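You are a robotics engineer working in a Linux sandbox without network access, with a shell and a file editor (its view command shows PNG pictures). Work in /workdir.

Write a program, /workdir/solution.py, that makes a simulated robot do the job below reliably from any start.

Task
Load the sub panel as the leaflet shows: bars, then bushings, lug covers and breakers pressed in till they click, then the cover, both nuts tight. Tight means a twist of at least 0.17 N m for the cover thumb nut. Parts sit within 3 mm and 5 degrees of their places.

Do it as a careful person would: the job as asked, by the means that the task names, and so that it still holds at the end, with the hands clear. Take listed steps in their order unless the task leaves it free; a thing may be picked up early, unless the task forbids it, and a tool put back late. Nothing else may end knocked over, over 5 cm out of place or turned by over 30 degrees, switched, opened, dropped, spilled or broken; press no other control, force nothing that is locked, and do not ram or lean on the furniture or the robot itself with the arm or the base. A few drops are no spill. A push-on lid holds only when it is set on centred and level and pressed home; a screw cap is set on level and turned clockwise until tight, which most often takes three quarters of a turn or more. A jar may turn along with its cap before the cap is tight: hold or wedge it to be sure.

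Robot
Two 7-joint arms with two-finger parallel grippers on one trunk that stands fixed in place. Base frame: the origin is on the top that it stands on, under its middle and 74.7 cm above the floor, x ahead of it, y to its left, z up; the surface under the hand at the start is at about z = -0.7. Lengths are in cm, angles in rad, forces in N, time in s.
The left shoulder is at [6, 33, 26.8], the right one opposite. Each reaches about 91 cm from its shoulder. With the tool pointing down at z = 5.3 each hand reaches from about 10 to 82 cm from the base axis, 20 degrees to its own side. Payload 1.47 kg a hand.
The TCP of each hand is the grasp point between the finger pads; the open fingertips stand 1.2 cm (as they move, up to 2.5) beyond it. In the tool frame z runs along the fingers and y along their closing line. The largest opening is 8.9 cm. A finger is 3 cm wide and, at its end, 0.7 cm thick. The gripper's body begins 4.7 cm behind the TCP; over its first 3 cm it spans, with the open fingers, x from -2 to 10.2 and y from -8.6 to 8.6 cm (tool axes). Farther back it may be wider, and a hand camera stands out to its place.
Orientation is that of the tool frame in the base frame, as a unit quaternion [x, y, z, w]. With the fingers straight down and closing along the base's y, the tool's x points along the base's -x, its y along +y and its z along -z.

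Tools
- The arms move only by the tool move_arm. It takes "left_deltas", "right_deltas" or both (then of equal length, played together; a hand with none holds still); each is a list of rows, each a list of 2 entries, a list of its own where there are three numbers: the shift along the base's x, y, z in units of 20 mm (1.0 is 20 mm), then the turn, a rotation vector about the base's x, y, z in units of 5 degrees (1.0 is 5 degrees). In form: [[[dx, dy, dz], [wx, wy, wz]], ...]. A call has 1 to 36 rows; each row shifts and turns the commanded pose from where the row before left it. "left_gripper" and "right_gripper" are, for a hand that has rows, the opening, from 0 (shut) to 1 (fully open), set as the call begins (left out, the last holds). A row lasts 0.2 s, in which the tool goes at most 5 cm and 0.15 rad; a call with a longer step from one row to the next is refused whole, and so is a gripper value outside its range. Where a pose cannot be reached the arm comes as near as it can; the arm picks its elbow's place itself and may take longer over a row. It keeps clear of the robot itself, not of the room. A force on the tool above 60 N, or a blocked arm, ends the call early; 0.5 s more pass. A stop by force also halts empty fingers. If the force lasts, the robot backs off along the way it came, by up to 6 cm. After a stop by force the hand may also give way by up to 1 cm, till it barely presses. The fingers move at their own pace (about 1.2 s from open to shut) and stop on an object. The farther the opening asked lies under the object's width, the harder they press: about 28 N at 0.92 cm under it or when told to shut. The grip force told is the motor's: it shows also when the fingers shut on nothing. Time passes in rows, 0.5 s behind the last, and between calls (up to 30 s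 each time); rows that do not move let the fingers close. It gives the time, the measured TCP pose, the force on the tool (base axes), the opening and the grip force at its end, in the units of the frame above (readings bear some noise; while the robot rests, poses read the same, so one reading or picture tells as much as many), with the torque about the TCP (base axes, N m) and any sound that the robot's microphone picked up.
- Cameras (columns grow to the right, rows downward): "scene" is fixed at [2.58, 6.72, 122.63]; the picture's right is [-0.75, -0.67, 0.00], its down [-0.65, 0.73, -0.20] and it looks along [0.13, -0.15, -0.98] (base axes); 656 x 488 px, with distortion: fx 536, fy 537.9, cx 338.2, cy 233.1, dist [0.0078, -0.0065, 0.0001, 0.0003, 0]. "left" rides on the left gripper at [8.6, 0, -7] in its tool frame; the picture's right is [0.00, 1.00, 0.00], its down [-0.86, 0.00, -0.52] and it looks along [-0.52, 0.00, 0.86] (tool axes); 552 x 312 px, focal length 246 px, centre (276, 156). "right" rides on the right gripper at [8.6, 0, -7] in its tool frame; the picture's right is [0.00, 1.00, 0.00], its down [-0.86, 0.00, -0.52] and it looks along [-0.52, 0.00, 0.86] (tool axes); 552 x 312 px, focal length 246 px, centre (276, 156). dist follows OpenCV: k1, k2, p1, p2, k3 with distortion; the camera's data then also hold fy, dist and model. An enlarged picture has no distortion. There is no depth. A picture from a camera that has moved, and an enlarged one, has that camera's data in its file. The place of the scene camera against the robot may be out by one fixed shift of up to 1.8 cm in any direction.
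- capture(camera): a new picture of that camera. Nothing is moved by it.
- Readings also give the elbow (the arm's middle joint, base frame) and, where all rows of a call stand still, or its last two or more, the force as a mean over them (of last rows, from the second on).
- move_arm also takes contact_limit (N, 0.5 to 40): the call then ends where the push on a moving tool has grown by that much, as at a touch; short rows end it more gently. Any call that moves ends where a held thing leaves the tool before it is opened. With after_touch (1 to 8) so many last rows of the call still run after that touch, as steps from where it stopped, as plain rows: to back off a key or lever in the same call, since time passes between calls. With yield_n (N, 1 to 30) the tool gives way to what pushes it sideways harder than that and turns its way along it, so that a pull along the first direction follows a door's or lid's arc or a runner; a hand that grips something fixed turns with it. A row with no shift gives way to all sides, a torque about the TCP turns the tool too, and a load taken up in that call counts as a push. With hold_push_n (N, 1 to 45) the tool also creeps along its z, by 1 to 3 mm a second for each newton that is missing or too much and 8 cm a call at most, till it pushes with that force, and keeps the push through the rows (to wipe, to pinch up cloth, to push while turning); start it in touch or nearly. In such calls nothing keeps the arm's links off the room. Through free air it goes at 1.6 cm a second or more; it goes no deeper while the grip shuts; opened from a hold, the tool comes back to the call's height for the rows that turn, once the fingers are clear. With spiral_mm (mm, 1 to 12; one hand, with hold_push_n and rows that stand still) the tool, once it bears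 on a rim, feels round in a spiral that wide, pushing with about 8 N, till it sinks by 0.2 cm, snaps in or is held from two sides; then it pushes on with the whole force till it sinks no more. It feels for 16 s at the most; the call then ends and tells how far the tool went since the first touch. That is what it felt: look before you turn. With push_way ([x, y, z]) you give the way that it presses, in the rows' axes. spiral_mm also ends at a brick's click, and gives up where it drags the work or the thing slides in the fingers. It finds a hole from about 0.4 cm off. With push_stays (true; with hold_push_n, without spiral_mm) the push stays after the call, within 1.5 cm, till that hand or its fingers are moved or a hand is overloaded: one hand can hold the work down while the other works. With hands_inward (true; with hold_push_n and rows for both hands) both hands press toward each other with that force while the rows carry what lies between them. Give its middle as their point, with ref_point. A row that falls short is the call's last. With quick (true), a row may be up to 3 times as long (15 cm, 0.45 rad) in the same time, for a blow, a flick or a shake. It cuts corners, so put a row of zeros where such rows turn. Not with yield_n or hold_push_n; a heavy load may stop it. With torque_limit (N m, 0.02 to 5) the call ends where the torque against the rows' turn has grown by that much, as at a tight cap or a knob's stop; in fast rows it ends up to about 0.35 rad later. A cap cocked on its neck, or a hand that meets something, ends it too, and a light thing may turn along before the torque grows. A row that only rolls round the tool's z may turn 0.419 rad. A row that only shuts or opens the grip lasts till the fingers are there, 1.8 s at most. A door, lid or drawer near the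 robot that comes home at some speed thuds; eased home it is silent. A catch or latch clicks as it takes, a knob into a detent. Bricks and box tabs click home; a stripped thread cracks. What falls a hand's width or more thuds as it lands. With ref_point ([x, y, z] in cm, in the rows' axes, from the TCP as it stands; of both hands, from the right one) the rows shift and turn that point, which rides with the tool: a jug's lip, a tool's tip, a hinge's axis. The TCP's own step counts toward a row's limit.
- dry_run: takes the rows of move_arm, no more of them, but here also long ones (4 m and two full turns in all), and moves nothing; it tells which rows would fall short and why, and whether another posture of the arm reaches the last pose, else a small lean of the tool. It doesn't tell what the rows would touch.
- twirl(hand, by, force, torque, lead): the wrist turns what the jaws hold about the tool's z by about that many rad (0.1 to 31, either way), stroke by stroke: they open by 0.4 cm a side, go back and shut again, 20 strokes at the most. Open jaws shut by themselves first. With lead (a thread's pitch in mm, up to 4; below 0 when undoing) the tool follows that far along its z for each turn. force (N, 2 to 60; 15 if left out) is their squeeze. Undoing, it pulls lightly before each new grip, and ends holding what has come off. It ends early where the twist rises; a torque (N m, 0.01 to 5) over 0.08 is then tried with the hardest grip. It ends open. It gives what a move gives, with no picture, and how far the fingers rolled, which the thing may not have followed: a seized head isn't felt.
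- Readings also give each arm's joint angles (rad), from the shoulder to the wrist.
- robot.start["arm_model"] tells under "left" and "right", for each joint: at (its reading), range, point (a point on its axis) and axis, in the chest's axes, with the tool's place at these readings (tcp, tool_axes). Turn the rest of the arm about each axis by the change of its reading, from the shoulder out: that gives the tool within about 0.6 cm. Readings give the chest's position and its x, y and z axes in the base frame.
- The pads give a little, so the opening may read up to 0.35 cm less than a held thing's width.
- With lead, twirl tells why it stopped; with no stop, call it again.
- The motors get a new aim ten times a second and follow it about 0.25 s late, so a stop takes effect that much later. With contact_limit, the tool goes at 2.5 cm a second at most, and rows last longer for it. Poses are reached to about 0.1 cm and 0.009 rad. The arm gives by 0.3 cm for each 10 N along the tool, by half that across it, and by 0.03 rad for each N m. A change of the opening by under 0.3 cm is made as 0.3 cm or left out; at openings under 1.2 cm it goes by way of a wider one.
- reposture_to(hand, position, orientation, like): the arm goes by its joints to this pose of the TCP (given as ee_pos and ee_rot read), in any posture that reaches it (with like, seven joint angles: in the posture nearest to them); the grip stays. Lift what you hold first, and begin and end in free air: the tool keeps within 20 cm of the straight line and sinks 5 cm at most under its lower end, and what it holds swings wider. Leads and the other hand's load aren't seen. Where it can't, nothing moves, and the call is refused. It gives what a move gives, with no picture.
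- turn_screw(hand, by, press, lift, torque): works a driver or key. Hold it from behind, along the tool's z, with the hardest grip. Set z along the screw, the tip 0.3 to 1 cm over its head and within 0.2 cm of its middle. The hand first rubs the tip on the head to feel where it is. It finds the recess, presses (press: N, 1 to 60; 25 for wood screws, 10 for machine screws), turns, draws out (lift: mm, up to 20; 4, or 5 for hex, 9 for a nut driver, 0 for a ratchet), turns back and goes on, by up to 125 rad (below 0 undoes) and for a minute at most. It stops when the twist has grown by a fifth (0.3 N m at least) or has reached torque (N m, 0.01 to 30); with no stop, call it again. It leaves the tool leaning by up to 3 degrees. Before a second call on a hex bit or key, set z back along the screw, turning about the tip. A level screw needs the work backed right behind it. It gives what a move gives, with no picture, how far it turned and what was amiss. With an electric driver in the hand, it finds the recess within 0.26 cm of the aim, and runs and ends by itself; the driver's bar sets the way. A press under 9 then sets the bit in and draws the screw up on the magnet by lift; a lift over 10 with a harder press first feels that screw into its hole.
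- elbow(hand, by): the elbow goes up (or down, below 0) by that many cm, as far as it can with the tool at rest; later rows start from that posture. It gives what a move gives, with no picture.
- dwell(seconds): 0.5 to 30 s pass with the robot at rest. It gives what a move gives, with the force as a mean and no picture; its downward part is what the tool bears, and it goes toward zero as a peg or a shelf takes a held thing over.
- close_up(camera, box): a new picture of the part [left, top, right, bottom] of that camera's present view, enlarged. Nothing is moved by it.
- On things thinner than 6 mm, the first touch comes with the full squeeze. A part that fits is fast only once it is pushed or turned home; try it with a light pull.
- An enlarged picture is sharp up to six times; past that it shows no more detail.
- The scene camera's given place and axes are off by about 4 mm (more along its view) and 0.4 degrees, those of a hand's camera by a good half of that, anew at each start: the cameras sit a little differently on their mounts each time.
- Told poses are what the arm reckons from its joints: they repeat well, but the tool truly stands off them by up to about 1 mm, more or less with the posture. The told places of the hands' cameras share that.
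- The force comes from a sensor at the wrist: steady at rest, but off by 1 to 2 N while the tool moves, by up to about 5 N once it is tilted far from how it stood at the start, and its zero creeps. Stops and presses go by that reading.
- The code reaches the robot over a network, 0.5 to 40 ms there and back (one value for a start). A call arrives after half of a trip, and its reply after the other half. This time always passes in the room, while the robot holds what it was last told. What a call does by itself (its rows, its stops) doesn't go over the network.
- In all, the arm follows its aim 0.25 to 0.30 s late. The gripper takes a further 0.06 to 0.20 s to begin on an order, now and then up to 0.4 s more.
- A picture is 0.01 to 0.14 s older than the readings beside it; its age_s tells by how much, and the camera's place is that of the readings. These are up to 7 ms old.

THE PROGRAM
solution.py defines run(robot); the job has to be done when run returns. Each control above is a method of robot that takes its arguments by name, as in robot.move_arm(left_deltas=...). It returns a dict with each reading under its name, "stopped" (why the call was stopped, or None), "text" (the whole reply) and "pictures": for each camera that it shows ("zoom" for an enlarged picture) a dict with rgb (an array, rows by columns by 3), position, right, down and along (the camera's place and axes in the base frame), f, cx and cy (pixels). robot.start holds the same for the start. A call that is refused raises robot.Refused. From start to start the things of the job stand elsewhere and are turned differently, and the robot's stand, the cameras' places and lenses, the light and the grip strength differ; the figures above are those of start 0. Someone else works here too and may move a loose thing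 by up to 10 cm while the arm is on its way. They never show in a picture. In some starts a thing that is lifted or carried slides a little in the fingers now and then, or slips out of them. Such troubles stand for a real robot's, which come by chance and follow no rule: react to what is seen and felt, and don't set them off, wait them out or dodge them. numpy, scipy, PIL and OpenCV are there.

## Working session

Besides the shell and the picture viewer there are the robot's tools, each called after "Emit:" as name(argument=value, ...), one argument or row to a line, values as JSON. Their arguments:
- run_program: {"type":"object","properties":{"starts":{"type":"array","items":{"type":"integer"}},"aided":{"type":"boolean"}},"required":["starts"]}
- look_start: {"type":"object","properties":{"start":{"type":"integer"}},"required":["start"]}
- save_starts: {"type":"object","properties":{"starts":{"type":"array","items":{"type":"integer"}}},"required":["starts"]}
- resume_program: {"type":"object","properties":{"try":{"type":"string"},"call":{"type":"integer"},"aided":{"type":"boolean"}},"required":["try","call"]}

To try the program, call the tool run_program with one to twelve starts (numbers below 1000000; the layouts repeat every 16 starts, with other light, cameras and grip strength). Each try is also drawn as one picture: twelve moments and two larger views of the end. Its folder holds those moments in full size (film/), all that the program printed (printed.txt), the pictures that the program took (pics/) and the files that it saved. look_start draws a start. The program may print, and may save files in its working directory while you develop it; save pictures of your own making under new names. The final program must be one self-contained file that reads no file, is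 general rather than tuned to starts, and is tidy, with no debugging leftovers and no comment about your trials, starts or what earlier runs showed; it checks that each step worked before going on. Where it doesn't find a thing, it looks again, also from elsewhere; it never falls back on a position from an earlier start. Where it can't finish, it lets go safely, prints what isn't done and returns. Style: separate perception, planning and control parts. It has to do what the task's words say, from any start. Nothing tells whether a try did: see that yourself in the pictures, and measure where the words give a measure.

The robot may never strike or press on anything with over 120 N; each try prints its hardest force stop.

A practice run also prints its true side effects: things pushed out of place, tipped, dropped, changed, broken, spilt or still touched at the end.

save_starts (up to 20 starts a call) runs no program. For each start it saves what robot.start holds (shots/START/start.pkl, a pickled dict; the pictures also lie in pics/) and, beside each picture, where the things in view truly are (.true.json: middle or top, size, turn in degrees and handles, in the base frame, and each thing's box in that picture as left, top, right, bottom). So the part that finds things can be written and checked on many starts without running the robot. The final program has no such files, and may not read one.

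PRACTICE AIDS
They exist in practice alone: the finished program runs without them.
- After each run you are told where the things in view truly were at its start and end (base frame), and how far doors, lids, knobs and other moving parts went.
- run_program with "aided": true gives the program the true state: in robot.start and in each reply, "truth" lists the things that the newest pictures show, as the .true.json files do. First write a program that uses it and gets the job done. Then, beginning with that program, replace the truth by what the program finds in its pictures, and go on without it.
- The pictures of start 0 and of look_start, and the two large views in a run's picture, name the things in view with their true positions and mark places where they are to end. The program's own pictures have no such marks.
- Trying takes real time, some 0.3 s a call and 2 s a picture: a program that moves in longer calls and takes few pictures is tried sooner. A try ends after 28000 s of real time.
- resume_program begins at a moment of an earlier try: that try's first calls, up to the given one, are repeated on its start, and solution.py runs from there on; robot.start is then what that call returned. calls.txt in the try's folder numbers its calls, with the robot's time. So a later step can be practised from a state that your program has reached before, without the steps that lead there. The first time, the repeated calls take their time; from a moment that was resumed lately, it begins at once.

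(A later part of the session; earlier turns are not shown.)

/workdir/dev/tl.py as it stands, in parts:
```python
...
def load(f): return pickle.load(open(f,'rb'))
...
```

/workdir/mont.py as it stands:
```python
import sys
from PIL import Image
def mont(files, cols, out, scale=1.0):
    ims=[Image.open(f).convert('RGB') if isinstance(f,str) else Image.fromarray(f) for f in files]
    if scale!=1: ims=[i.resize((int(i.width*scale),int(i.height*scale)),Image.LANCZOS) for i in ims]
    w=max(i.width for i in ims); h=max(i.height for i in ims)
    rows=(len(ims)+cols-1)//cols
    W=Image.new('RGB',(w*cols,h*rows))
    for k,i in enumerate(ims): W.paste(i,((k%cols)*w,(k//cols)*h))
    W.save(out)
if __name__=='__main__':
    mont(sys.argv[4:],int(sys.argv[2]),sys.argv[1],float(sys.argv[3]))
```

```bash
cd /workdir; cat src/d_motion.py src/f_control.py dev/x5.py dev/tl.py
```

```text
# =============================================================================
# Planning: the arms' postures and paths
# =============================================================================

class Chain:
    """Kinematics and outline of one arm; every method takes stacks of postures."""

    def __init__(self, start, name):
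        model = start["arm_model"][name]
        chest = shift(*start["chest position"])
        chest[:3, :3] = np.transpose(start["chest axes"])
        self.points = moved(chest, np.array(model["point"], float))
        self.axes = np.array(model["axis"]) @ chest[:3, :3].T
        self.axes /= length(self.axes)[:, None]
        self.limits = np.array(model["range"], float)
        self.shoulder = self.points[0].copy()
        self.side = np.sign(self.shoulder[1])
        tool = shift(*model["tcp"])
        tool[:3, :3] = Rotation.from_matrix(np.transpose(model["tool_axes"])).as_matrix()
        undo = self.frames(-np.array([model["at"]]), reverse=True)[0]
        self.straight_tool = undo[7] @ chest @ tool
        self.points = np.array([moved(undo[k], self.points[k:k + 1])[0] for k in range(7)])
        self.axes = np.array([undo[k, :3, :3] @ self.axes[k] for k in range(7)])
        self._fill_with_balls()

    def _fill_with_balls(self):
        balls = []
        for link, a, b, radius in LINKS:
            for share in np.linspace(0, 1, int(length(np.subtract(b, a)) / 3.5) + 2):
                centre = np.add(a, share * np.subtract(b, a)) * (1, -self.side, 1)
                balls.append((link, *(centre + self.shoulder), radius))
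        hand = ([(0, y, z, 4.0) for y in (-2, 2) for z in (-7.5, -12.5)]
                + [(0, y, -6, 2.2) for y in (-6.5, 6.5)] + [(0, y, -1, 2.6) for y in (-4, 0, 4)]
                + [(-4.5, 0, -9.8, 2.6), (9.2, 0, -8.2, 2.2), (5.5, 0, -10.2, 1.6)])
        for *centre, radius in hand:
            balls.append((7, *moved(self.straight_tool, np.array([centre]))[0], radius))
        balls = np.array(balls)
        self.links, self.centres, self.radii = balls[:, 0].astype(int), balls[:, 1:4], balls[:, 4]
        a, b = self.links[:, None], self.links[None, :]
        self.pairs = np.nonzero(((a <= 1) & (b >= 4)) | ((a <= 3) & (b >= 6))
                                | ((a == 2) & (b == 5)) | ((a == 4) & (b == 7)))

    def frames(self, postures, reverse=False):
        """How each link has moved from its place in the straight arm: (n, 8, 4, 4)."""
        frames = np.tile(np.eye(4), (len(postures), 8, 1, 1))
        for k, (axis, point) in enumerate(zip(self.axes, self.points)):
            cross = np.cross(np.eye(3), axis)
            angle = postures[:, k, None, None]
            step = frames[:, 7].copy()
            step[:, :3, :3] += np.sin(angle) * cross + (1 - np.cos(angle)) * (cross @ cross)
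            step[:, :3, 3] = point - step[:, :3, :3] @ point
            if reverse:
                step = frames[:, k] @ step @ inverse(frames[:, k])
            frames[:, k + 1] = step @ frames[:, k] if reverse else frames[:, k] @ step
        return frames

    def tool(self, postures):
        return self.frames(postures)[:, 7] @ self.straight_tool

    def jacobian(self, frames):
        """Tool motion for each joint, with 20 cm counted like one radian."""
        axes = np.einsum("nkij,kj->nki", frames[:, :7, :3, :3], self.axes)
        points = np.einsum("nkij,kj->nki", frames[:, :7, :3, :3], self.points)
        tcp = (frames[:, 7] @ self.straight_tool)[:, None, :3, 3]
        arms = tcp - points - frames[:, :7, :3, 3]
        return np.concatenate([np.cross(axes, arms) / 20, axes], 2).transpose(0, 2, 1)

    def follow(self, postures, poses, steps=5, frozen=()):
        """The postures that least joint motion leads to, and whether they reach the poses."""
        postures = postures.copy()
        for step in range(steps + 1):
            frames = self.frames(postures)
            error = gap(frames[:, 7] @ self.straight_tool, poses) / (20, 20, 20, 1, 1, 1)
            if step == steps:
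                break
            jacobian = self.jacobian(frames)
            jacobian[:, :, list(frozen)] = 0
            damping = (1e-4 + 0.05 * (error ** 2).sum(1))[:, None, None] * np.eye(6)
            back = jacobian.transpose(0, 2, 1)
            change = back @ np.linalg.solve(jacobian @ back + damping, error[..., None])
            postures += change[..., 0]
        return postures, length(error) < 2e-3

    def postures_for(self, poses):
        """Postures that reach the poses, and the number of the pose that each reaches."""
        swings = np.array([0, -0.5, 0.5, -1.0, 1.0, -1.6, 0, -0.9, 0.9])
        flips = np.array([0, 0, 0, 0, 0, 0, 1, 1, 1])
        owner = np.repeat(np.arange(len(poses)), len(swings))
        swings, flips = np.tile(swings, len(poses)), np.tile(flips, len(poses))
        wrist = poses[owner, :3, 3] - 25 * poses[owner, :3, 2] - self.shoulder
        reach = np.clip(length(wrist), 20, 62)
        seeds = np.zeros((len(owner), 7))
        seeds[:, 0] = -self.side * np.arctan2(wrist[:, 1], wrist[:, 0]) - swings
        seeds[:, 1] = np.interp(reach, (20, 40, 62), (-0.6, 0.1, 1.0))
        seeds[:, 2] = swings
        seeds[:, 3] = np.interp(reach, (20, 40, 62), (2.6, 1.9, 0.8))
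        seeds[:, 4] = np.pi * flips
        seeds[:, 5] = np.where(flips, -0.6, 1.0)
        wanted = np.swapaxes(self.tool(seeds)[:, :3, :3], 1, 2) @ poses[owner, :3, :3]
        seeds[:, 6] = -self.side * np.arctan2(wanted[:, 1, 0] - wanted[:, 0, 1],
                                              wanted[:, 0, 0] + wanted[:, 1, 1])
        postures, good = self.follow(seeds, poses[owner], 14, frozen=[2])
        postures[:, ::2] = (postures[:, ::2] + np.pi) % (2 * np.pi) - np.pi
        good &= self.slack(postures) > 0.08
        return postures[good], owner[good]

    def slack(self, postures):
        """How far the postures stay from the nearest joint stop."""
        return np.minimum(postures - self.limits[:, 0], self.limits[:, 1] - postures).min(-1)

    def balls(self, postures):
        frames = self.frames(postures)[:, self.links]
        return np.einsum("nkij,kj->nki", frames[..., :3, :3], self.centres) + frames[..., :3, 3]

    def self_clearance(self, balls):
        a, b = self.pairs
        balls = balls.astype(np.float32)
        return (length(balls[:, a] - balls[:, b]) - self.radii[a] - self.radii[b]).min(1)

    def awkwardness(self, postures):
        """Low for postures far from the stops, with the elbow up and the tool nimble."""
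        frames = self.frames(postures)
        elbow = moved(frames[:, 3], self.points[3:4])[:, 0] - self.shoulder
        jacobian = self.jacobian(frames)
        nimble = np.sqrt(np.abs(np.linalg.eigvalsh(jacobian @ jacobian.transpose(0, 2, 1))[:, 0]))
        return (12 * np.maximum(0, 0.5 - self.slack(postures)) + 0.1 * (30 - elbow[:, 2])
                + 20 * np.maximum(0, 0.3 - nimble) + 0.3 * np.abs(postures[:, 2])
                + 0.2 * np.abs(postures[:, 4]))


class Space:
    """The room as one arm meets it: things to keep clear of, and the other arm."""

    def __init__(self, chain, obstacles, other_balls, other_radii):
        self.chain, self.obstacles = chain, obstacles
        self.other_balls, self.other_radii = other_balls.astype(np.float32), other_radii

    def _from_other_arm(self, points, radii):
        flat = points.reshape(-1, 3).astype(np.float32)
        square = ((flat ** 2).sum(1)[:, None] + (self.other_balls ** 2).sum(1)
                  - 2 * flat @ self.other_balls.T)
        apart = (np.sqrt(np.maximum(square, 0)) - self.other_radii).min(1)
        return (apart.reshape(points.shape[:2]) - radii).min(1)

    def link_clearance(self, postures):
        """Room round the arm's links; the hand counts only against the robot itself."""
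        chain = self.chain
        balls = chain.balls(postures)
        links = (chain.links >= 2) & (chain.links < 7)
        room = (self.obstacles.distance(balls[:, links], 12) - chain.radii[links]).min(1)
        return np.minimum.reduce([room, chain.self_clearance(balls) + 1.0,
                                  self._from_other_arm(balls, chain.radii) - 1.5])

    def clearance(self, postures, cargo):
        """Room round the whole arm; cargo holds points of hand and load, in the tool frame."""
        points = moved(self.chain.tool(postures), cargo)
        own = self.chain.balls(postures)[:, self.chain.links <= 4]
        tips = points[:, ::7]
        apart = length(tips[:, :, None] - own[:, None]) - self.chain.radii[self.chain.links <= 4]
        return np.minimum.reduce([self.link_clearance(postures), apart.min((1, 2)),
                                  self.obstacles.distance(points, 4).min(1),
                                  self._from_other_arm(points, 0.0) - 1.5])

    def tracks(self, paths, near=None):
        """Ways to lead the tool along paths of poses (n, steps, 4, 4), the best first.

        Each is (cost, number of the path, postures along it).
        """
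        postures, owner = self.chain.postures_for(paths[:, -1])
        if not len(owner):
            return []
        track = [postures]
        good = np.ones(len(owner), bool)
        for step in range(paths.shape[1] - 2, -1, -1):
            postures, reached = self.chain.follow(postures, paths[owner, step])
            good &= reached & (self.chain.slack(postures) > 0.08)
            track.insert(0, postures)
        track, owner = np.stack(track, 1)[good], owner[good]
        if not len(owner):
            return []
        flat = track.reshape(-1, 7)
        room = self.link_clearance(flat).reshape(len(owner), -1).min(1)
        cost = (self.chain.awkwardness(flat).reshape(len(owner), -1).max(1)
                + 0.6 * np.maximum(0, 4.5 - room))
        if near is not None:
            cost += 0.3 * length(track[:, 0] - near)
        return [(cost[k], owner[k], track[k]) for k in np.argsort(cost) if room[k] > 1.0]

    def _stepping_stones(self, start, goal, cargo, margin, scatter):
        between = start + np.linspace(0, 1, 5)[:, None] * (goal - start)
        stones = []
        for height in (5, 12, 22):
            poses = shift(z=height) @ self.chain.tool(between)
            postures, reached = self.chain.follow(between, poses, 10)
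            stones.append(postures[reached])
        stones = np.concatenate(stones + [between])
        extra = stones[RANDOM.integers(len(stones), size=120)] + RANDOM.normal(0, scatter, (120, 7))
        stones = np.concatenate([stones, extra])
        stones = stones[self.chain.slack(stones) > 0.08]
        return stones[self.clearance(stones, cargo) > margin][:70]

    def route(self, start, goal, cargo, margin=2.5):
        """Postures to pass on a clear way from start to goal, the goal included."""
        ends = self.clearance(np.array([start, goal]), cargo)

        def is_clear(a, b):
            count = int(np.abs(b - a).max() / 0.05) + 2
            line = a + np.linspace(0, 1, count)[:, None] * (b - a)
            tcp = self.chain.tool(np.concatenate([line, [start, goal]]))[:, :3, 3]
            need = np.minimum(margin, np.min([ends[k] - 0.3 + 0.1 * length(tcp[:-2] - tcp[k - 2])
                                              for k in (0, 1)], axis=0))
            return bool((self.clearance(line, cargo) > need).all())

        if is_clear(start, goal):
            return [goal]
        for scatter in (0.3, 0.6, 0.9):
            nodes = [start, goal, *self._stepping_stones(start, goal, cargo, margin, scatter)]
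            queue, done, checks = [(0.0, 0.0, [0])], set(), 0
            while queue and checks < 250:
                _, spent, path = heapq.heappop(queue)
                if path[-1] in done:
                    continue
                checks += 1
                if len(path) > 1 and not is_clear(nodes[path[-2]], nodes[path[-1]]):
                    continue
                if path[-1] == 1:
                    return [nodes[k] for k in path[1:]]
                done.add(path[-1])
                for k in set(range(len(nodes))) - done:
                    cost = spent + 0.3 + length(nodes[k] - nodes[path[-1]])
                    guess = cost + 1.5 * length(nodes[k] - goal) + 0.3 * (k != 1)
                    heapq.heappush(queue, (guess, cost, path + [k]))
        raise Trouble("no clear way for the arm")


def looking(target, distance, bearing, slant):
    """The tool pose whose camera looks at the target, slanted from straight down."""
    camera = (shift(*target) @ turn("z", bearing) @ turn("y", 180 - slant) @ turn("z", 90)
              @ shift(z=-distance))
    return camera @ inverse(CAMERA)


# =============================================================================
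# Control: the hands and their cameras
# =============================================================================

class Rig:
    """The link to the robot, with its newest readings."""

    def __init__(self, robot):
        self.robot, self.reading = robot, robot.start
        self.hands = {name: Hand(self, name) for name in ("left", "right")}

    def call(self, tool, **arguments):
        try:
            reply = getattr(self.robot, tool)(**arguments)
        except self.robot.Refused as refusal:
            raise Trouble(f"{tool} was refused: {refusal}") from None
        if "left_ee_pos" in reply:
            self.reading = reply
        return reply

    def other(self, hand):
        return next(h for h in self.hands.values() if h is not hand)


class Hand:
    """One arm with its gripper and camera."""

    def __init__(self, rig, name):
        self.rig, self.name = rig, name
        self.chain = Chain(rig.reading, name)
        self.aim = self.pose
        self.lens_fix = np.eye(4)

    def read(self, what):
        return np.array(self.rig.reading[f"{self.name}_{what}"], float)

    @property
    def pose(self):
        pose = shift(*self.read("ee_pos"))
        pose[:3, :3] = Rotation.from_quat(self.read("ee_rot")).as_matrix()
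        return pose

    @property
    def posture(self):
        return self.read("joint angles")

    @property
    def opening(self):
        return float(self.read("opening"))

    def play(self, steps, opening=None, **options):
        """Run rows given as shifts in cm and rotation vectors in rad."""
        rows = [[(step[:3] / 2).tolist(), (np.degrees(step[3:]) / 5).tolist()] for step in steps]
        options[f"{self.name}_deltas"] = rows
        if opening is not None:
            options[f"{self.name}_gripper"] = float(np.clip(opening / OPEN, 0, 1))
        reply = self.rig.call("move_arm", **options)
        for step in steps:
            self.aim = nudged(self.aim, step)
        if reply["stopped"] or "commanded pose" in reply["text"]:
            self.aim = self.pose
        return reply

    def glide(self, *goals, pace=2.5, **options):
        """Go in straight lines through the goals, at most pace cm a row."""
        steps, start = [], self.aim
        for goal in goals:
            step = gap(start, goal)
            count = int(max(length(step[:3]) / pace, length(step[3:]) / 0.12)) + 1
            steps += [step / count] * count
            start = goal
        for first in range(0, len(steps), 36):
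            reply = self.play(steps[first:first + 36], **options)
            if reply["stopped"]:
                break
        return reply

    def set_opening(self, opening):
        return self.play([np.zeros(6)], opening)

    def swing(self, posture):
        """Go by the joints to the posture, in stretches short enough to foresee."""
        start = self.posture
        count = int(np.abs((posture - start) * (1, 1, 1, 1, 0.6, 1, 0.3)).max() / 0.9) + 1
        for share in np.arange(1, count + 1) / count:
            step = start + share * (posture - start)
            pose = self.chain.tool(step[None])[0]
            reply = self.rig.call(
                "reposture_to", hand=self.name, position=pose[:3, 3].tolist(), like=step.tolist(),
                orientation=Rotation.from_matrix(pose[:3, :3]).as_quat().tolist())
            self.aim = self.pose
            if reply["stopped"]:
                raise Trouble(f"the {self.name} arm was stopped: {reply['stopped']}")

    def picture(self, window=None):
        """A picture of the whole view, or of a window (left, top, right, bottom) of it."""
        if window is None:
            shot = self.rig.call("capture", camera=self.name)["pictures"][self.name]
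        else:
            reply = self.rig.call("close_up", camera=self.name, box=[float(w) for w in window])
            shot = reply["pictures"]["zoom"]
        return shot


import pickle, time
def run(robot):
    np.set_printoptions(precision=2,suppress=True,linewidth=160)
    rig=Rig(robot); log=[]
    obst=MAST+PLATES+box((-10,90),120,(-5,11))+box((49,90),120,(0,28))+box((78,99),150,(0,150))
    def space(h):
        o=rig.other(h); return Space(h.chain,obst,o.chain.balls(o.posture[None])[0],o.chain.radii)
    def go(h,poses):
        S=space(h); cargo=gripper_points(OPEN)[::3]
        t=time.time()
        for c,k,tr in S.tracks(np.array(poses)[:,None],h.posture):
            if S.clearance(tr,cargo)[0]<2.5: continue
            r=S.route(h.posture,tr[0],cargo)
            t=time.time()-t
            for q in r: h.swing(q)
            print(h.name,k,round(c,2),len(r),round(t,2),tr[0],'err',h.posture-tr[0],gap(h.pose,poses[k]),rig.reading['time'])
            return True
        print('none'); return False
    def shots(h,tag):
        for w in (None,(0,0,276,156),(276,0,552,156),(0,156,276,312),(276,156,552,312)):
            p=dict(h.picture(w)); p['tag']=tag; p['cam']=h.name; p['st']={k:v for k,v in rig.reading.items() if k!='pictures'}; log.append(p)
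    L,R=rig.hands['left'],rig.hands['right']
    park=lambda h: go(h,[shift(22,62*h.chain.side,36)@turn('z',b)@turn('y',180) for b in range(0,360,45)])
    park(L)
    for h,ys in ((R,((16,-62),(48,-60),(48,-30),(22,-14),(48,0))),(L,((16,62),(48,60),(48,30),(22,14),(16,0)))):
        for x,y in ys:
            eye=np.array([x,y,47.]); tgt=np.array([x+(32-x)*0.3,y*0.9,0]); d=tgt-eye
            poses=[]
            for b in range(0,360,45):
                z=d/length(d); yv=np.array([np.cos(np.radians(b)),np.sin(np.radians(b)),0]); xv=np.cross(yv,z); xv/=length(xv)
                C=shift(*eye); C[:3,:3]=np.array([xv,np.cross(z,xv),z]).T; poses.append(C@inverse(CAMERA))
            if go(h,poses): shots(h,'survey')
        park(h)
    pickle.dump(log,open('survey.pkl','wb'))
    print(rig.reading['text'])
import pickle, numpy as np, cv2, sys
sys.path.insert(0,'/workdir')
from mont import mont
from PIL import Image
def load(f): return pickle.load(open(f,'rb'))
def stitch(ps):
    """join zoom tiles (same camera pose) to one picture with its own intrinsics"""
    f=ps[0]['f']
    x0=min(-p['cx']*f/p['f'] for p in ps); y0=min(-p['cy']*f/p['f'] for p in ps)
    x1=max((p['rgb'].shape[1]-p['cx'])*f/p['f'] for p in ps); y1=max((p['rgb'].shape[0]-p['cy'])*f/p['f'] for p in ps)
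    W,H=int(np.ceil(x1-x0)),int(np.ceil(y1-y0))
    out=np.zeros((H,W,3),np.uint8)
    for p in ps:
        s=f/p['f']
        M=np.array([[s,0,-p['cx']*s-x0],[0,s,-p['cy']*s-y0]])
        w=cv2.warpAffine(p['rgb'],M,(W,H),flags=cv2.INTER_CUBIC,borderMode=cv2.BORDER_REPLICATE)
        m=cv2.warpAffine(np.ones(p['rgb'].shape[:2],np.uint8),M,(W,H),flags=cv2.INTER_NEAREST)
        out[m>0]=w[m>0]
    q=dict(ps[0]); q['rgb']=out; q['cx']=-x0; q['cy']=-y0
    return q
from scipy.spatial.transform import Rotation as Rot
def proj(v,X):
    R=np.array([v['right'],v['down'],v['along']])
    x=(np.asarray(X,float)-v['position'])@R.T
    return np.array([v['cx'],v['cy']])+v['f']*x[...,:2]/x[...,2:]-0.5
def rectify(v,o,a,b,ra,rb,s=40,grid=True):
    A,B=np.meshgrid(np.arange(ra[0],ra[1],1/s),np.arange(rb[0],rb[1],1/s))
    uv=proj(v,o+A[...,None]*a+B[...,None]*b).astype(np.float32)
    im=cv2.remap(v['rgb'],uv[...,0],uv[...,1],cv2.INTER_CUBIC)
    if grid:
        g=im.copy()
        for x in range(int(np.ceil(ra[0])),int(ra[1])+1):
            X=int(round((x-ra[0])*s)); cv2.line(g,(X,0),(X,im.shape[0]),(0,255,255) if x else (255,0,0),1); cv2.putText(im,str(x),(X+2,12),0,0.4,(255,0,0),1)
        for y in range(int(np.ceil(rb[0])),int(rb[1])+1):
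            Y=int(round((y-rb[0])*s)); cv2.line(g,(0,Y),(im.shape[1],Y),(0,255,255) if y else (255,0,0),1); cv2.putText(im,str(y),(2,Y-2),0,0.4,(255,0,0),1)
        im=cv2.addWeighted(im,0.7,g,0.3,0)
    return im
```

```bash
cd /workdir; cat runs/008_start20/printed.txt | head -50; ls runs/008_start20; cat shots/4/pics/000_left.true.json | head -c 2500; echo; python3 - <<'E'
import sys; sys.path.insert(0,'dev')
from tl import *
L=load('runs/008_start20/survey.pkl')
print(len(L), L[0].keys(), L[0]['st'].keys())
mont([p['rgb'] for p in L[::5]],3,'/tmp/m.png',1.0)
E
```

```text
left 3 0.76 1 0.04 [-1.07 -0.49  0.    2.12  0.    1.51 -1.85] err [ 0.06 -0.   -0.04  0.   -0.02  0.    0.03] [-0.09  0.08  0.01  0.    0.   -0.  ] 6.0
right 5 0.97 1 0.03 [-1.1  -0.19 -0.5   1.91  0.4   1.92 -2.31] err [ 0.04 -0.01 -0.04  0.   -0.01 -0.    0.01] [ 0.05 -0.02  0.01 -0.    0.    0.  ] 10.9
right 5 0.56 1 0.03 [-0.91  0.11  0.    1.58  0.54  1.67 -1.66] err [ 0.01 -0.   -0.02  0.    0.    0.   -0.01] [ 0.18  0.11 -0.01  0.    0.    0.  ] 13.2
right 6 0.35 1 0.02 [-0.33 -0.08  0.    1.81  0.54  1.7  -1.88] err [ 0.02  0.   -0.02 -0.   -0.    0.   -0.  ] [-0.    0.14 -0.03 -0.   -0.   -0.  ] 15.5
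right 7 0.76 1 0.02 [ 0.23 -0.67  0.    2.28  0.48  1.75 -2.11] err [-0.01  0.    0.01 -0.    0.    0.01 -0.  ] [-0.04  0.08  0.02  0.   -0.   -0.  ] 17.8
right 6 0.52 1 0.03 [ 0.39 -0.06  0.    1.83  0.56  1.29 -1.29] err [-0.04  0.    0.04 -0.    0.    0.01 -0.  ] [-0.    0.02 -0.01 -0.   -0.   -0.  ] 20.3
right 4 0.66 1 0.02 [-1.07 -0.49  0.    2.12  0.    1.51 -1.07] err [ 0.02  0.   -0.02 -0.   -0.01  0.    0.01] [ 0.06  0.03  0.   -0.    0.   -0.  ] 23.6
left 3 0.46 1 0.02 [-1.66 -0.17  0.    1.9   0.45  1.96 -2.39] err [ 0.07 -0.   -0.07  0.   -0.   -0.01  0.01] [-0.05  0.04 -0.02 -0.    0.   -0.  ] 25.0
left 3 0.59 1 0.02 [-0.91  0.11  0.    1.58  0.54  1.67 -1.66] err [-0.02 -0.    0.02  0.   -0.    0.   -0.  ] [ 0.15 -0.08 -0.   -0.    0.    0.  ] 27.5
left 2 0.36 1 0.03 [-0.33 -0.08  0.    1.81  0.54  1.7  -1.88] err [-0.  0.  0. -0.  0.  0. -0.] [-0.   -0.13  0.03  0.   -0.    0.  ] 29.8
left 1 0.76 1 0.02 [ 0.23 -0.67  0.    2.28  0.48  1.75 -2.11] err [-0.01 -0.    0.01 -0.    0.    0.   -0.01] [-0.07 -0.02 -0.04  0.    0.   -0.  ] 32.0
left 0 0.38 1 0.02 [ 0.9  -0.19  0.    1.85  0.35  1.76 -2.22] err [-0.03 -0.    0.02 -0.    0.    0.   -0.01] [-0.05  0.05 -0.05  0.    0.    0.  ] 33.7
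left 3 0.79 1 0.04 [-1.07 -0.49  0.    2.12  0.    1.51 -1.85] err [ 0.06 -0.   -0.04  0.   -0.02 -0.    0.02] [-0.07  0.07  0.   -0.    0.    0.  ] 39.9
time: 39.9
left_ee_pos: [22.07, 61.93, 36.0]
left_ee_rot: [0.923, -0.385, 0.0, -0.001]
left_wrist_force: [0.0, -0.1, 0.1]
left_wrist_torque: [-0.02, 0.0, 0.0]
left_opening: 8.87
left_grip_force: 0.0
left_joint angles: [-1.009, -0.492, -0.04, 2.126, -0.017, 1.506, -1.834]
left_elbow: [0.9, 25.29, 55.11]
right_ee_pos: [21.96, -62.01, 35.97]
right_ee_rot: [1.0, 0.002, -0.001, -0.002]
right_wrist_force: [0.0, 0.3, -0.1]
right_wrist_torque: [-0.04, 0.0, 0.0]
right_opening: 8.87
right_grip_force: 0.0
right_joint angles: [-1.042, -0.487, -0.019, 2.121, -0.009, 1.511, -1.061]
right_elbow: [1.3, -25.19, 55.18]
chest position: [-0.0, 0.01, 26.8]
chest axes: [[1.0, 0.0, 0.0], [0.0, 1.0, 0.0], [0.0, 0.0, 1.0]]
head pan, tilt: [0.117, 1.096]
calls.txt
film
film.png
pics
printed.txt
solution.py
survey.pkl
{"time_s": 0.0, "things": [{"name": "silver neutral bar", "centre": [33.1, -47.7, 0.2], "size": [14.0, 1.1, 1.6], "yaw": 152.0, "tilt": 0, "foot_top_z": [-0.6, 1.0]}, {"name": "copper ground bar", "centre": [53.5, -38.9, 0.2], "size": [14.0, 1.1, 1.6], "yaw": -28.0, "tilt": 0, "foot_top_z": [-0.6, 1.0], "box": [26, 114, 39, 172]}, {"name": "gray panel cover", "centre": [31.2, 44.5, 2.1], "size": [31.0, 18.0, 2.6], "yaw": 99.0, "tilt": 0, "foot_top_z": [0.8, 3.4], "box": [375, 0, 552, 93]}, {"name": "black double breaker", "centre": [15.0, 6.6, 1.9], "size": [5.0, 7.6, 6.6], "yaw": -15.0, "tilt": 90, "foot_top_z": [-0.6, 4.4]}, {"name": "gray single breaker", "centre": [12.5, -4.8, 0.7], "size": [2.5, 7.6, 6.6], "yaw": 9.0, "tilt": 90, "foot_top_z": [-0.6, 1.9]}, {"name": "black single breaker", "centre": [47.8, -12.5, 0.7], "size":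 [2.5, 7.6, 6.6], "yaw": 44.0, "tilt": 90, "foot_top_z": [-0.6, 1.9], "box": [120, 97, 171, 135]}, {"name": "gray double breaker", "centre": [57.8, -27.8, 1.9], "size": [5.0, 7.6, 6.6], "yaw": -46.0, "tilt": 90, "foot_top_z": [-0.6, 4.4], "box": [64, 142, 118, 187]}, {"name": "white single breaker", "centre": [28.8, -29.9, 0.7], "size": [2.5, 7.6, 6.6], "yaw": -28.0, "tilt": 90, "foot_top_z": [-0.6, 1.9], "box": [0, 0, 47, 33]}, {"name": "black single breaker", "centre": [41.1, -27.1, 0.7], "size": [2.5, 7.6, 6.6], "yaw": -128.0, "tilt": 90, "foot_top_z": [-0.6, 1.9], "box": [36, 67, 93, 111]}, {"name": "black cable bushing", "centre": [43.6, 16.6, 0.6], "size": [2.9, 2.9, 2.3], "yaw": -4.0, "tilt": 0, "foot_top_z": [-0.6, 1.7], "box": [291, 90, 308, 108]}, {"name": "yellow lug cover", "centre": [48.2, 2.8, 0.5], "size": [2.1, 2.1, 2.1], "yaw": -122.0, "tilt": 0, "foot_top_z": [-0.6, 1.5], "box": [221, 113, 236, 130]}, {"name": "cover thumb nut", "centre": [47.2, 34.2, 0.2], "size": [2.7, 2.7, 1.5], "yaw": -25.0, "tilt": 0, "foot_top_z": [-0.6, 0.9], "box": [380, 109, 396, 124]}, {"name": "black cable bushing", "centre": [54.2, 5.1, 0.6], "size": [2.9, 2.9, 2.3], "yaw": -23.0, "tilt": 0, "foot_top_z": [-0.6, 1.7], "box": [235, 141, 249, 156]}, {"name": "yellow lug cover", "centre": [49.3, 24.2, 0.5], "size": [2.1, 2.1, 2.1], "yaw": -166.0, "tilt": 0, "foot_top_z": [-0.6, 1.5], "box": [329, 119, 343, 134]}, {"name": "leaflet", "centre": [68.2, -0.2, 12.7], "size": [42.0, 19.3, 26.5], "yaw": -90.0, "tilt": 0, "foot_top_z": [-0.6, 26.0], "box": [86, 163, 328, 312]}]}
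50 dict_keys(['position', 'right', 'down', 'along', 'f', 'cx', 'cy', 'age_s', 'rgb', 'tag', 'cam', 'st']) dict_keys(['stopped', 'text', 'time', 'left_ee_pos', 'left_ee_rot', 'left_wrist_force', 'left_wrist_torque', 'left_opening', 'left_grip_force', 'left_joint angles', 'left_elbow', 'right_ee_pos', 'right_ee_rot', 'right_wrist_force', 'right_wrist_torque', 'right_opening', 'right_grip_force', 'right_joint angles', 'right_elbow', 'chest position', 'chest axes', 'head pan, tilt', 'truth'])
```

View /tmp/m.png

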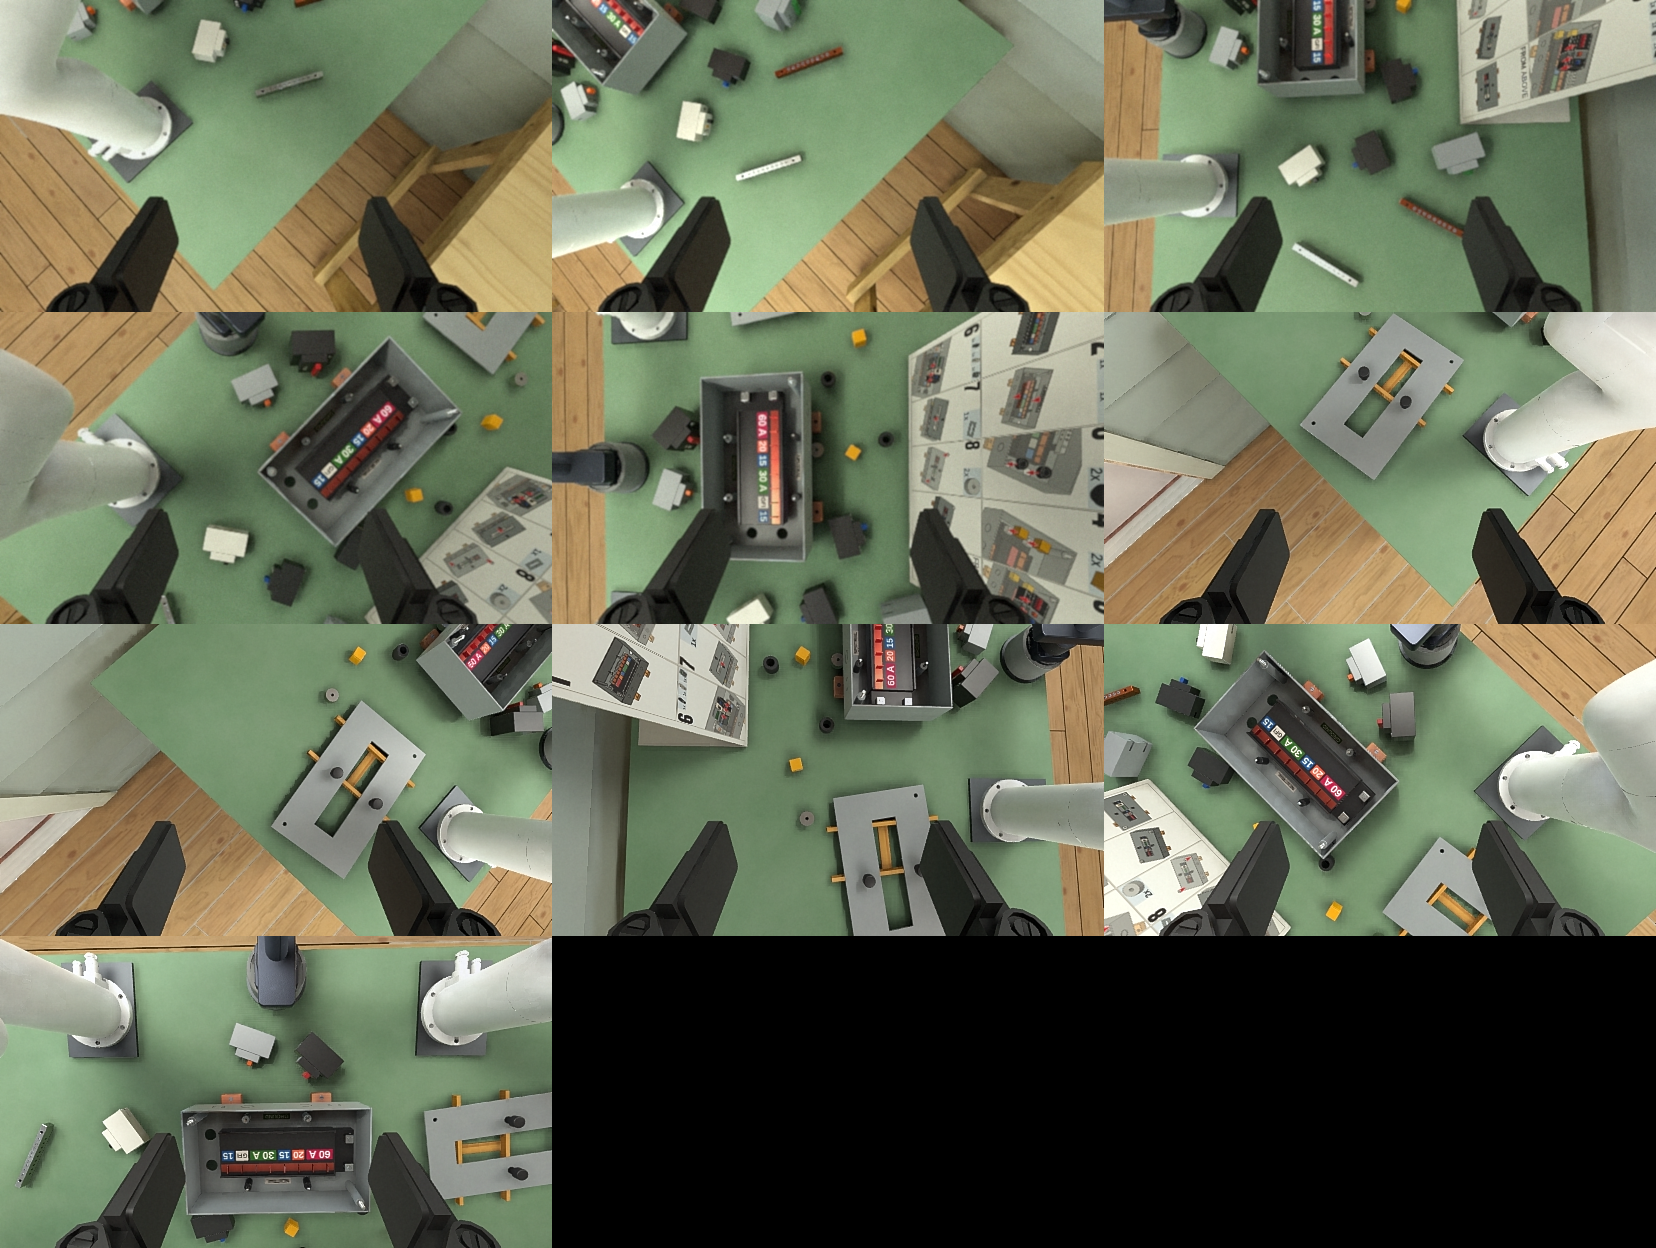

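```bash
cd /workdir; cat dev/x_base.py | head -70; python3 - <<'E'
import sys; sys.path.insert(0,'dev')
from tl import *
import glob,json
for f in ('runs/003_start4/x1.pkl','runs/004_start4/x2.pkl','runs/006_start4/x3.pkl','runs/007_start4/x4.pkl'):
    L=load(f); print(f,len(L),[k for k in L[0]]); 
    from collections import Counter
    print(Counter((p['tag'],p.get('cam')) for p in L))
P={}
for s in range(16):
    for t in json.load(open(f'shots/{s}/pics/000_left.true.json'))['things']:
        P.setdefault(t['name'],[]).append(t['centre']+[t['tilt']])
for k,v in P.items():
    v=np.array(v); print(k,len(v),v.min(0),v.max(0))
E
```

```text
import numpy as np, time, pickle, cv2
from scipy.spatial.transform import Rotation as Rot
DOWN=Rot.from_quat([0,1,0,0])
CAM_P=np.array([8.6,0,-7.])
def rz(d): return Rot.from_euler('z',d,degrees=True)
def ry(d): return Rot.from_euler('y',d,degrees=True)
def rx(d): return Rot.from_euler('x',d,degrees=True)
class X:
    def __init__(s,robot):
        s.r=robot; s.st=robot.start; s.log=[]; s.cmd={h:s.pose(h) for h in ('left','right')}
    def pose(s,h): return np.array(s.st[h+'_ee_pos']),Rot.from_quat(s.st[h+'_ee_rot'])
    def goto(s,h,p,R=None,step=3,grip=None,**kw):
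        p0,R0=s.cmd[h]
        if R is None: R=R0
        d=np.array(p)-p0; w=(R*R0.inv()).as_rotvec()
        n=int(min(36,max(1,np.ceil(np.linalg.norm(d)/step),np.ceil(np.linalg.norm(w)/0.12))))
        rows=[[list(d/n/2),list(np.degrees(w)/n/5)]]*n
        if grip is not None: kw[h+'_gripper']=grip
        s.st=s.r.move_arm(**{h+'_deltas':rows},**kw)
        p1,R1=s.pose(h)
        s.cmd[h]=(p1,R1) if s.st['stopped'] else (np.array(p,float),R)
        print('goto',h,np.round(p,2),'err',np.round(p1-p,2),np.round(np.degrees((R1*R.inv()).as_rotvec()),2),s.st['stopped'],s.st[h+'_joint angles'],'F',s.st[h+'_wrist_force'],'open',s.st[h+'_opening'],s.st[h+'_grip_force'])
        return s.st
    def repo(s,h,p,R,like=None):
        kw={} if like is None else {'like':list(like)}
        s.st=s.r.reposture_to(hand=h,position=[float(a) for a in p],orientation=list(R.as_quat()),**kw); s.cmd[h]=s.pose(h)
    def grip(s,h,g):
        s.st=s.r.move_arm(**{h+'_deltas':[[[0,0,0],[0,0,0]]],h+'_gripper':g})
        print('grip',g,s.st[h+'_opening'],s.st[h+'_grip_force'])
    def look(s,h,target,dist,yaw,tilt=0):
        R=rz(yaw)*ry(tilt)*DOWN
        a=R.apply([-0.518,0,0.855])
        c=np.array(target)-a*dist
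        return s.goto(h,c-R.apply(CAM_P),R)
    def snap(s,c,box=None,tag=''):
        r=s.r.capture(camera=c) if box is None else s.r.close_up(camera=c,box=list(box))
        p=r['pictures'][c if box is None else 'zoom']
        p=dict(p); p['cam']=c; p['tag']=tag; p['st']={k:v for k,v in s.st.items() if k not in('pictures',)}; p['truth']=r.get('truth')
        s.log.append(p); return p
    def tiles(s,c,nx,ny,box=(0,0,552,312),tag=''):
        w=(box[2]-box[0])/nx; h=(box[3]-box[1])/ny
        for j in range(ny):
            for i in range(nx):
                s.snap(c,(box[0]+i*w,box[1]+j*h,box[0]+(i+1)*w,box[1]+(j+1)*h),tag)
    def save(s,n): pickle.dump(s.log,open(n,'wb'))
def tip(w): return 1.2+np.sqrt(5.5**2-(w/2-0.89)**2)-4.204
runs/003_start4/x1.pkl 70 ['position', 'right', 'down', 'along', 'f', 'cx', 'cy', 'age_s', 'rgb', 'cam', 'tag', 'st', 'truth']
Counter({('v0', 'right'): 10, ('v1', 'right'): 10, ('v2', 'right'): 10, ('v3', 'right'): 10, ('v4', 'right'): 10, ('v5', 'right'): 10, ('v9', 'right'): 10})
runs/004_start4/x2.pkl 19 ['position', 'right', 'down', 'along', 'f', 'cx', 'cy', 'age_s', 'rgb', 'cam', 'tag', 'st', 'truth']
Counter({('front1', 'right'): 2, ('front0.6', 'right'): 2, ('front0.33', 'right'): 2, ('front0.12', 'right'): 2, ('front0', 'right'): 2, ('side0', 'right'): 2, ('side1', 'right'): 2, ('own1', 'left'): 1, ('own0.6', 'left'): 1, ('own0.33', 'left'): 1, ('own0.12', 'left'): 1, ('own0', 'left'): 1})
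runs/006_start4/x3.pkl 9 ['position', 'right', 'down', 'along', 'f', 'cx', 'cy', 'age_s', 'rgb', 'cam', 'tag', 'st', 'truth']
Counter({('bushheld', 'left'): 1, ('bushside', 'right'): 1, ('bushbelow', 'right'): 1, ('lugheld', 'left'): 1, ('lugside', 'right'): 1, ('lugbelow', 'right'): 1, ('nutheld', 'left'): 1, ('nutside', 'right'): 1, ('nutbelow', 'right'): 1})
runs/007_start4/x4.pkl 22 ['position', 'right', 'down', 'along', 'f', 'cx', 'cy', 'age_s', 'rgb', 'cam', 'tag', 'st', 'truth']
Counter({('bar', 'right'): 8, ('cover', 'left'): 8, ('white', 'right'): 3, ('black', 'right'): 3})
silver neutral bar 16 [ 22.7 -63.7  -0.2   0. ] [59.6 -1.6  0.6  0. ]
copper ground bar 16 [  1.1 -62.8  -0.2   0. ] [60.3  5.7  0.6  0. ]
gray panel cover 16 [19.6 13.4  1.5  0. ] [48.1 72.7  2.4  6. ]
black double breaker 16 [  2.4 -54.2   1.5  90. ] [55.5 12.6  2.3 90. ]
gray single breaker 14 [  1.2 -61.2   0.3  90. ] [49.3 -4.8  1.  90. ]
black single breaker 30 [ 10.4 -63.7   0.3   0. ] [61.9 16.   2.6 90. ]
gray double breaker 15 [ 10.9 -71.6   1.5  90. ] [57.8 23.3  2.3 90. ]
white single breaker 15 [  9.2 -61.5   0.3  90. ] [52.1 14.2  1.  90. ]
black cable bushing 27 [  8.9 -22.3   0.2   0. ] [54.2 47.   0.9  0. ]
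yellow lug cover 31 [ 10.3 -40.7   0.1   0. ] [50.4 41.9  0.8  0. ]
cover thumb nut 29 [ 15.5 -23.3  -0.2   0. ] [57.5 42.9  0.5  0. ]
leaflet 15 [ 60.1 -24.2  12.3   0. ] [68.2 26.7 13.   0. ]
panel cover rest 8 [27.1 10.5 -0.3  0. ] [ 44.8  64.5   0.3 180. ]
```

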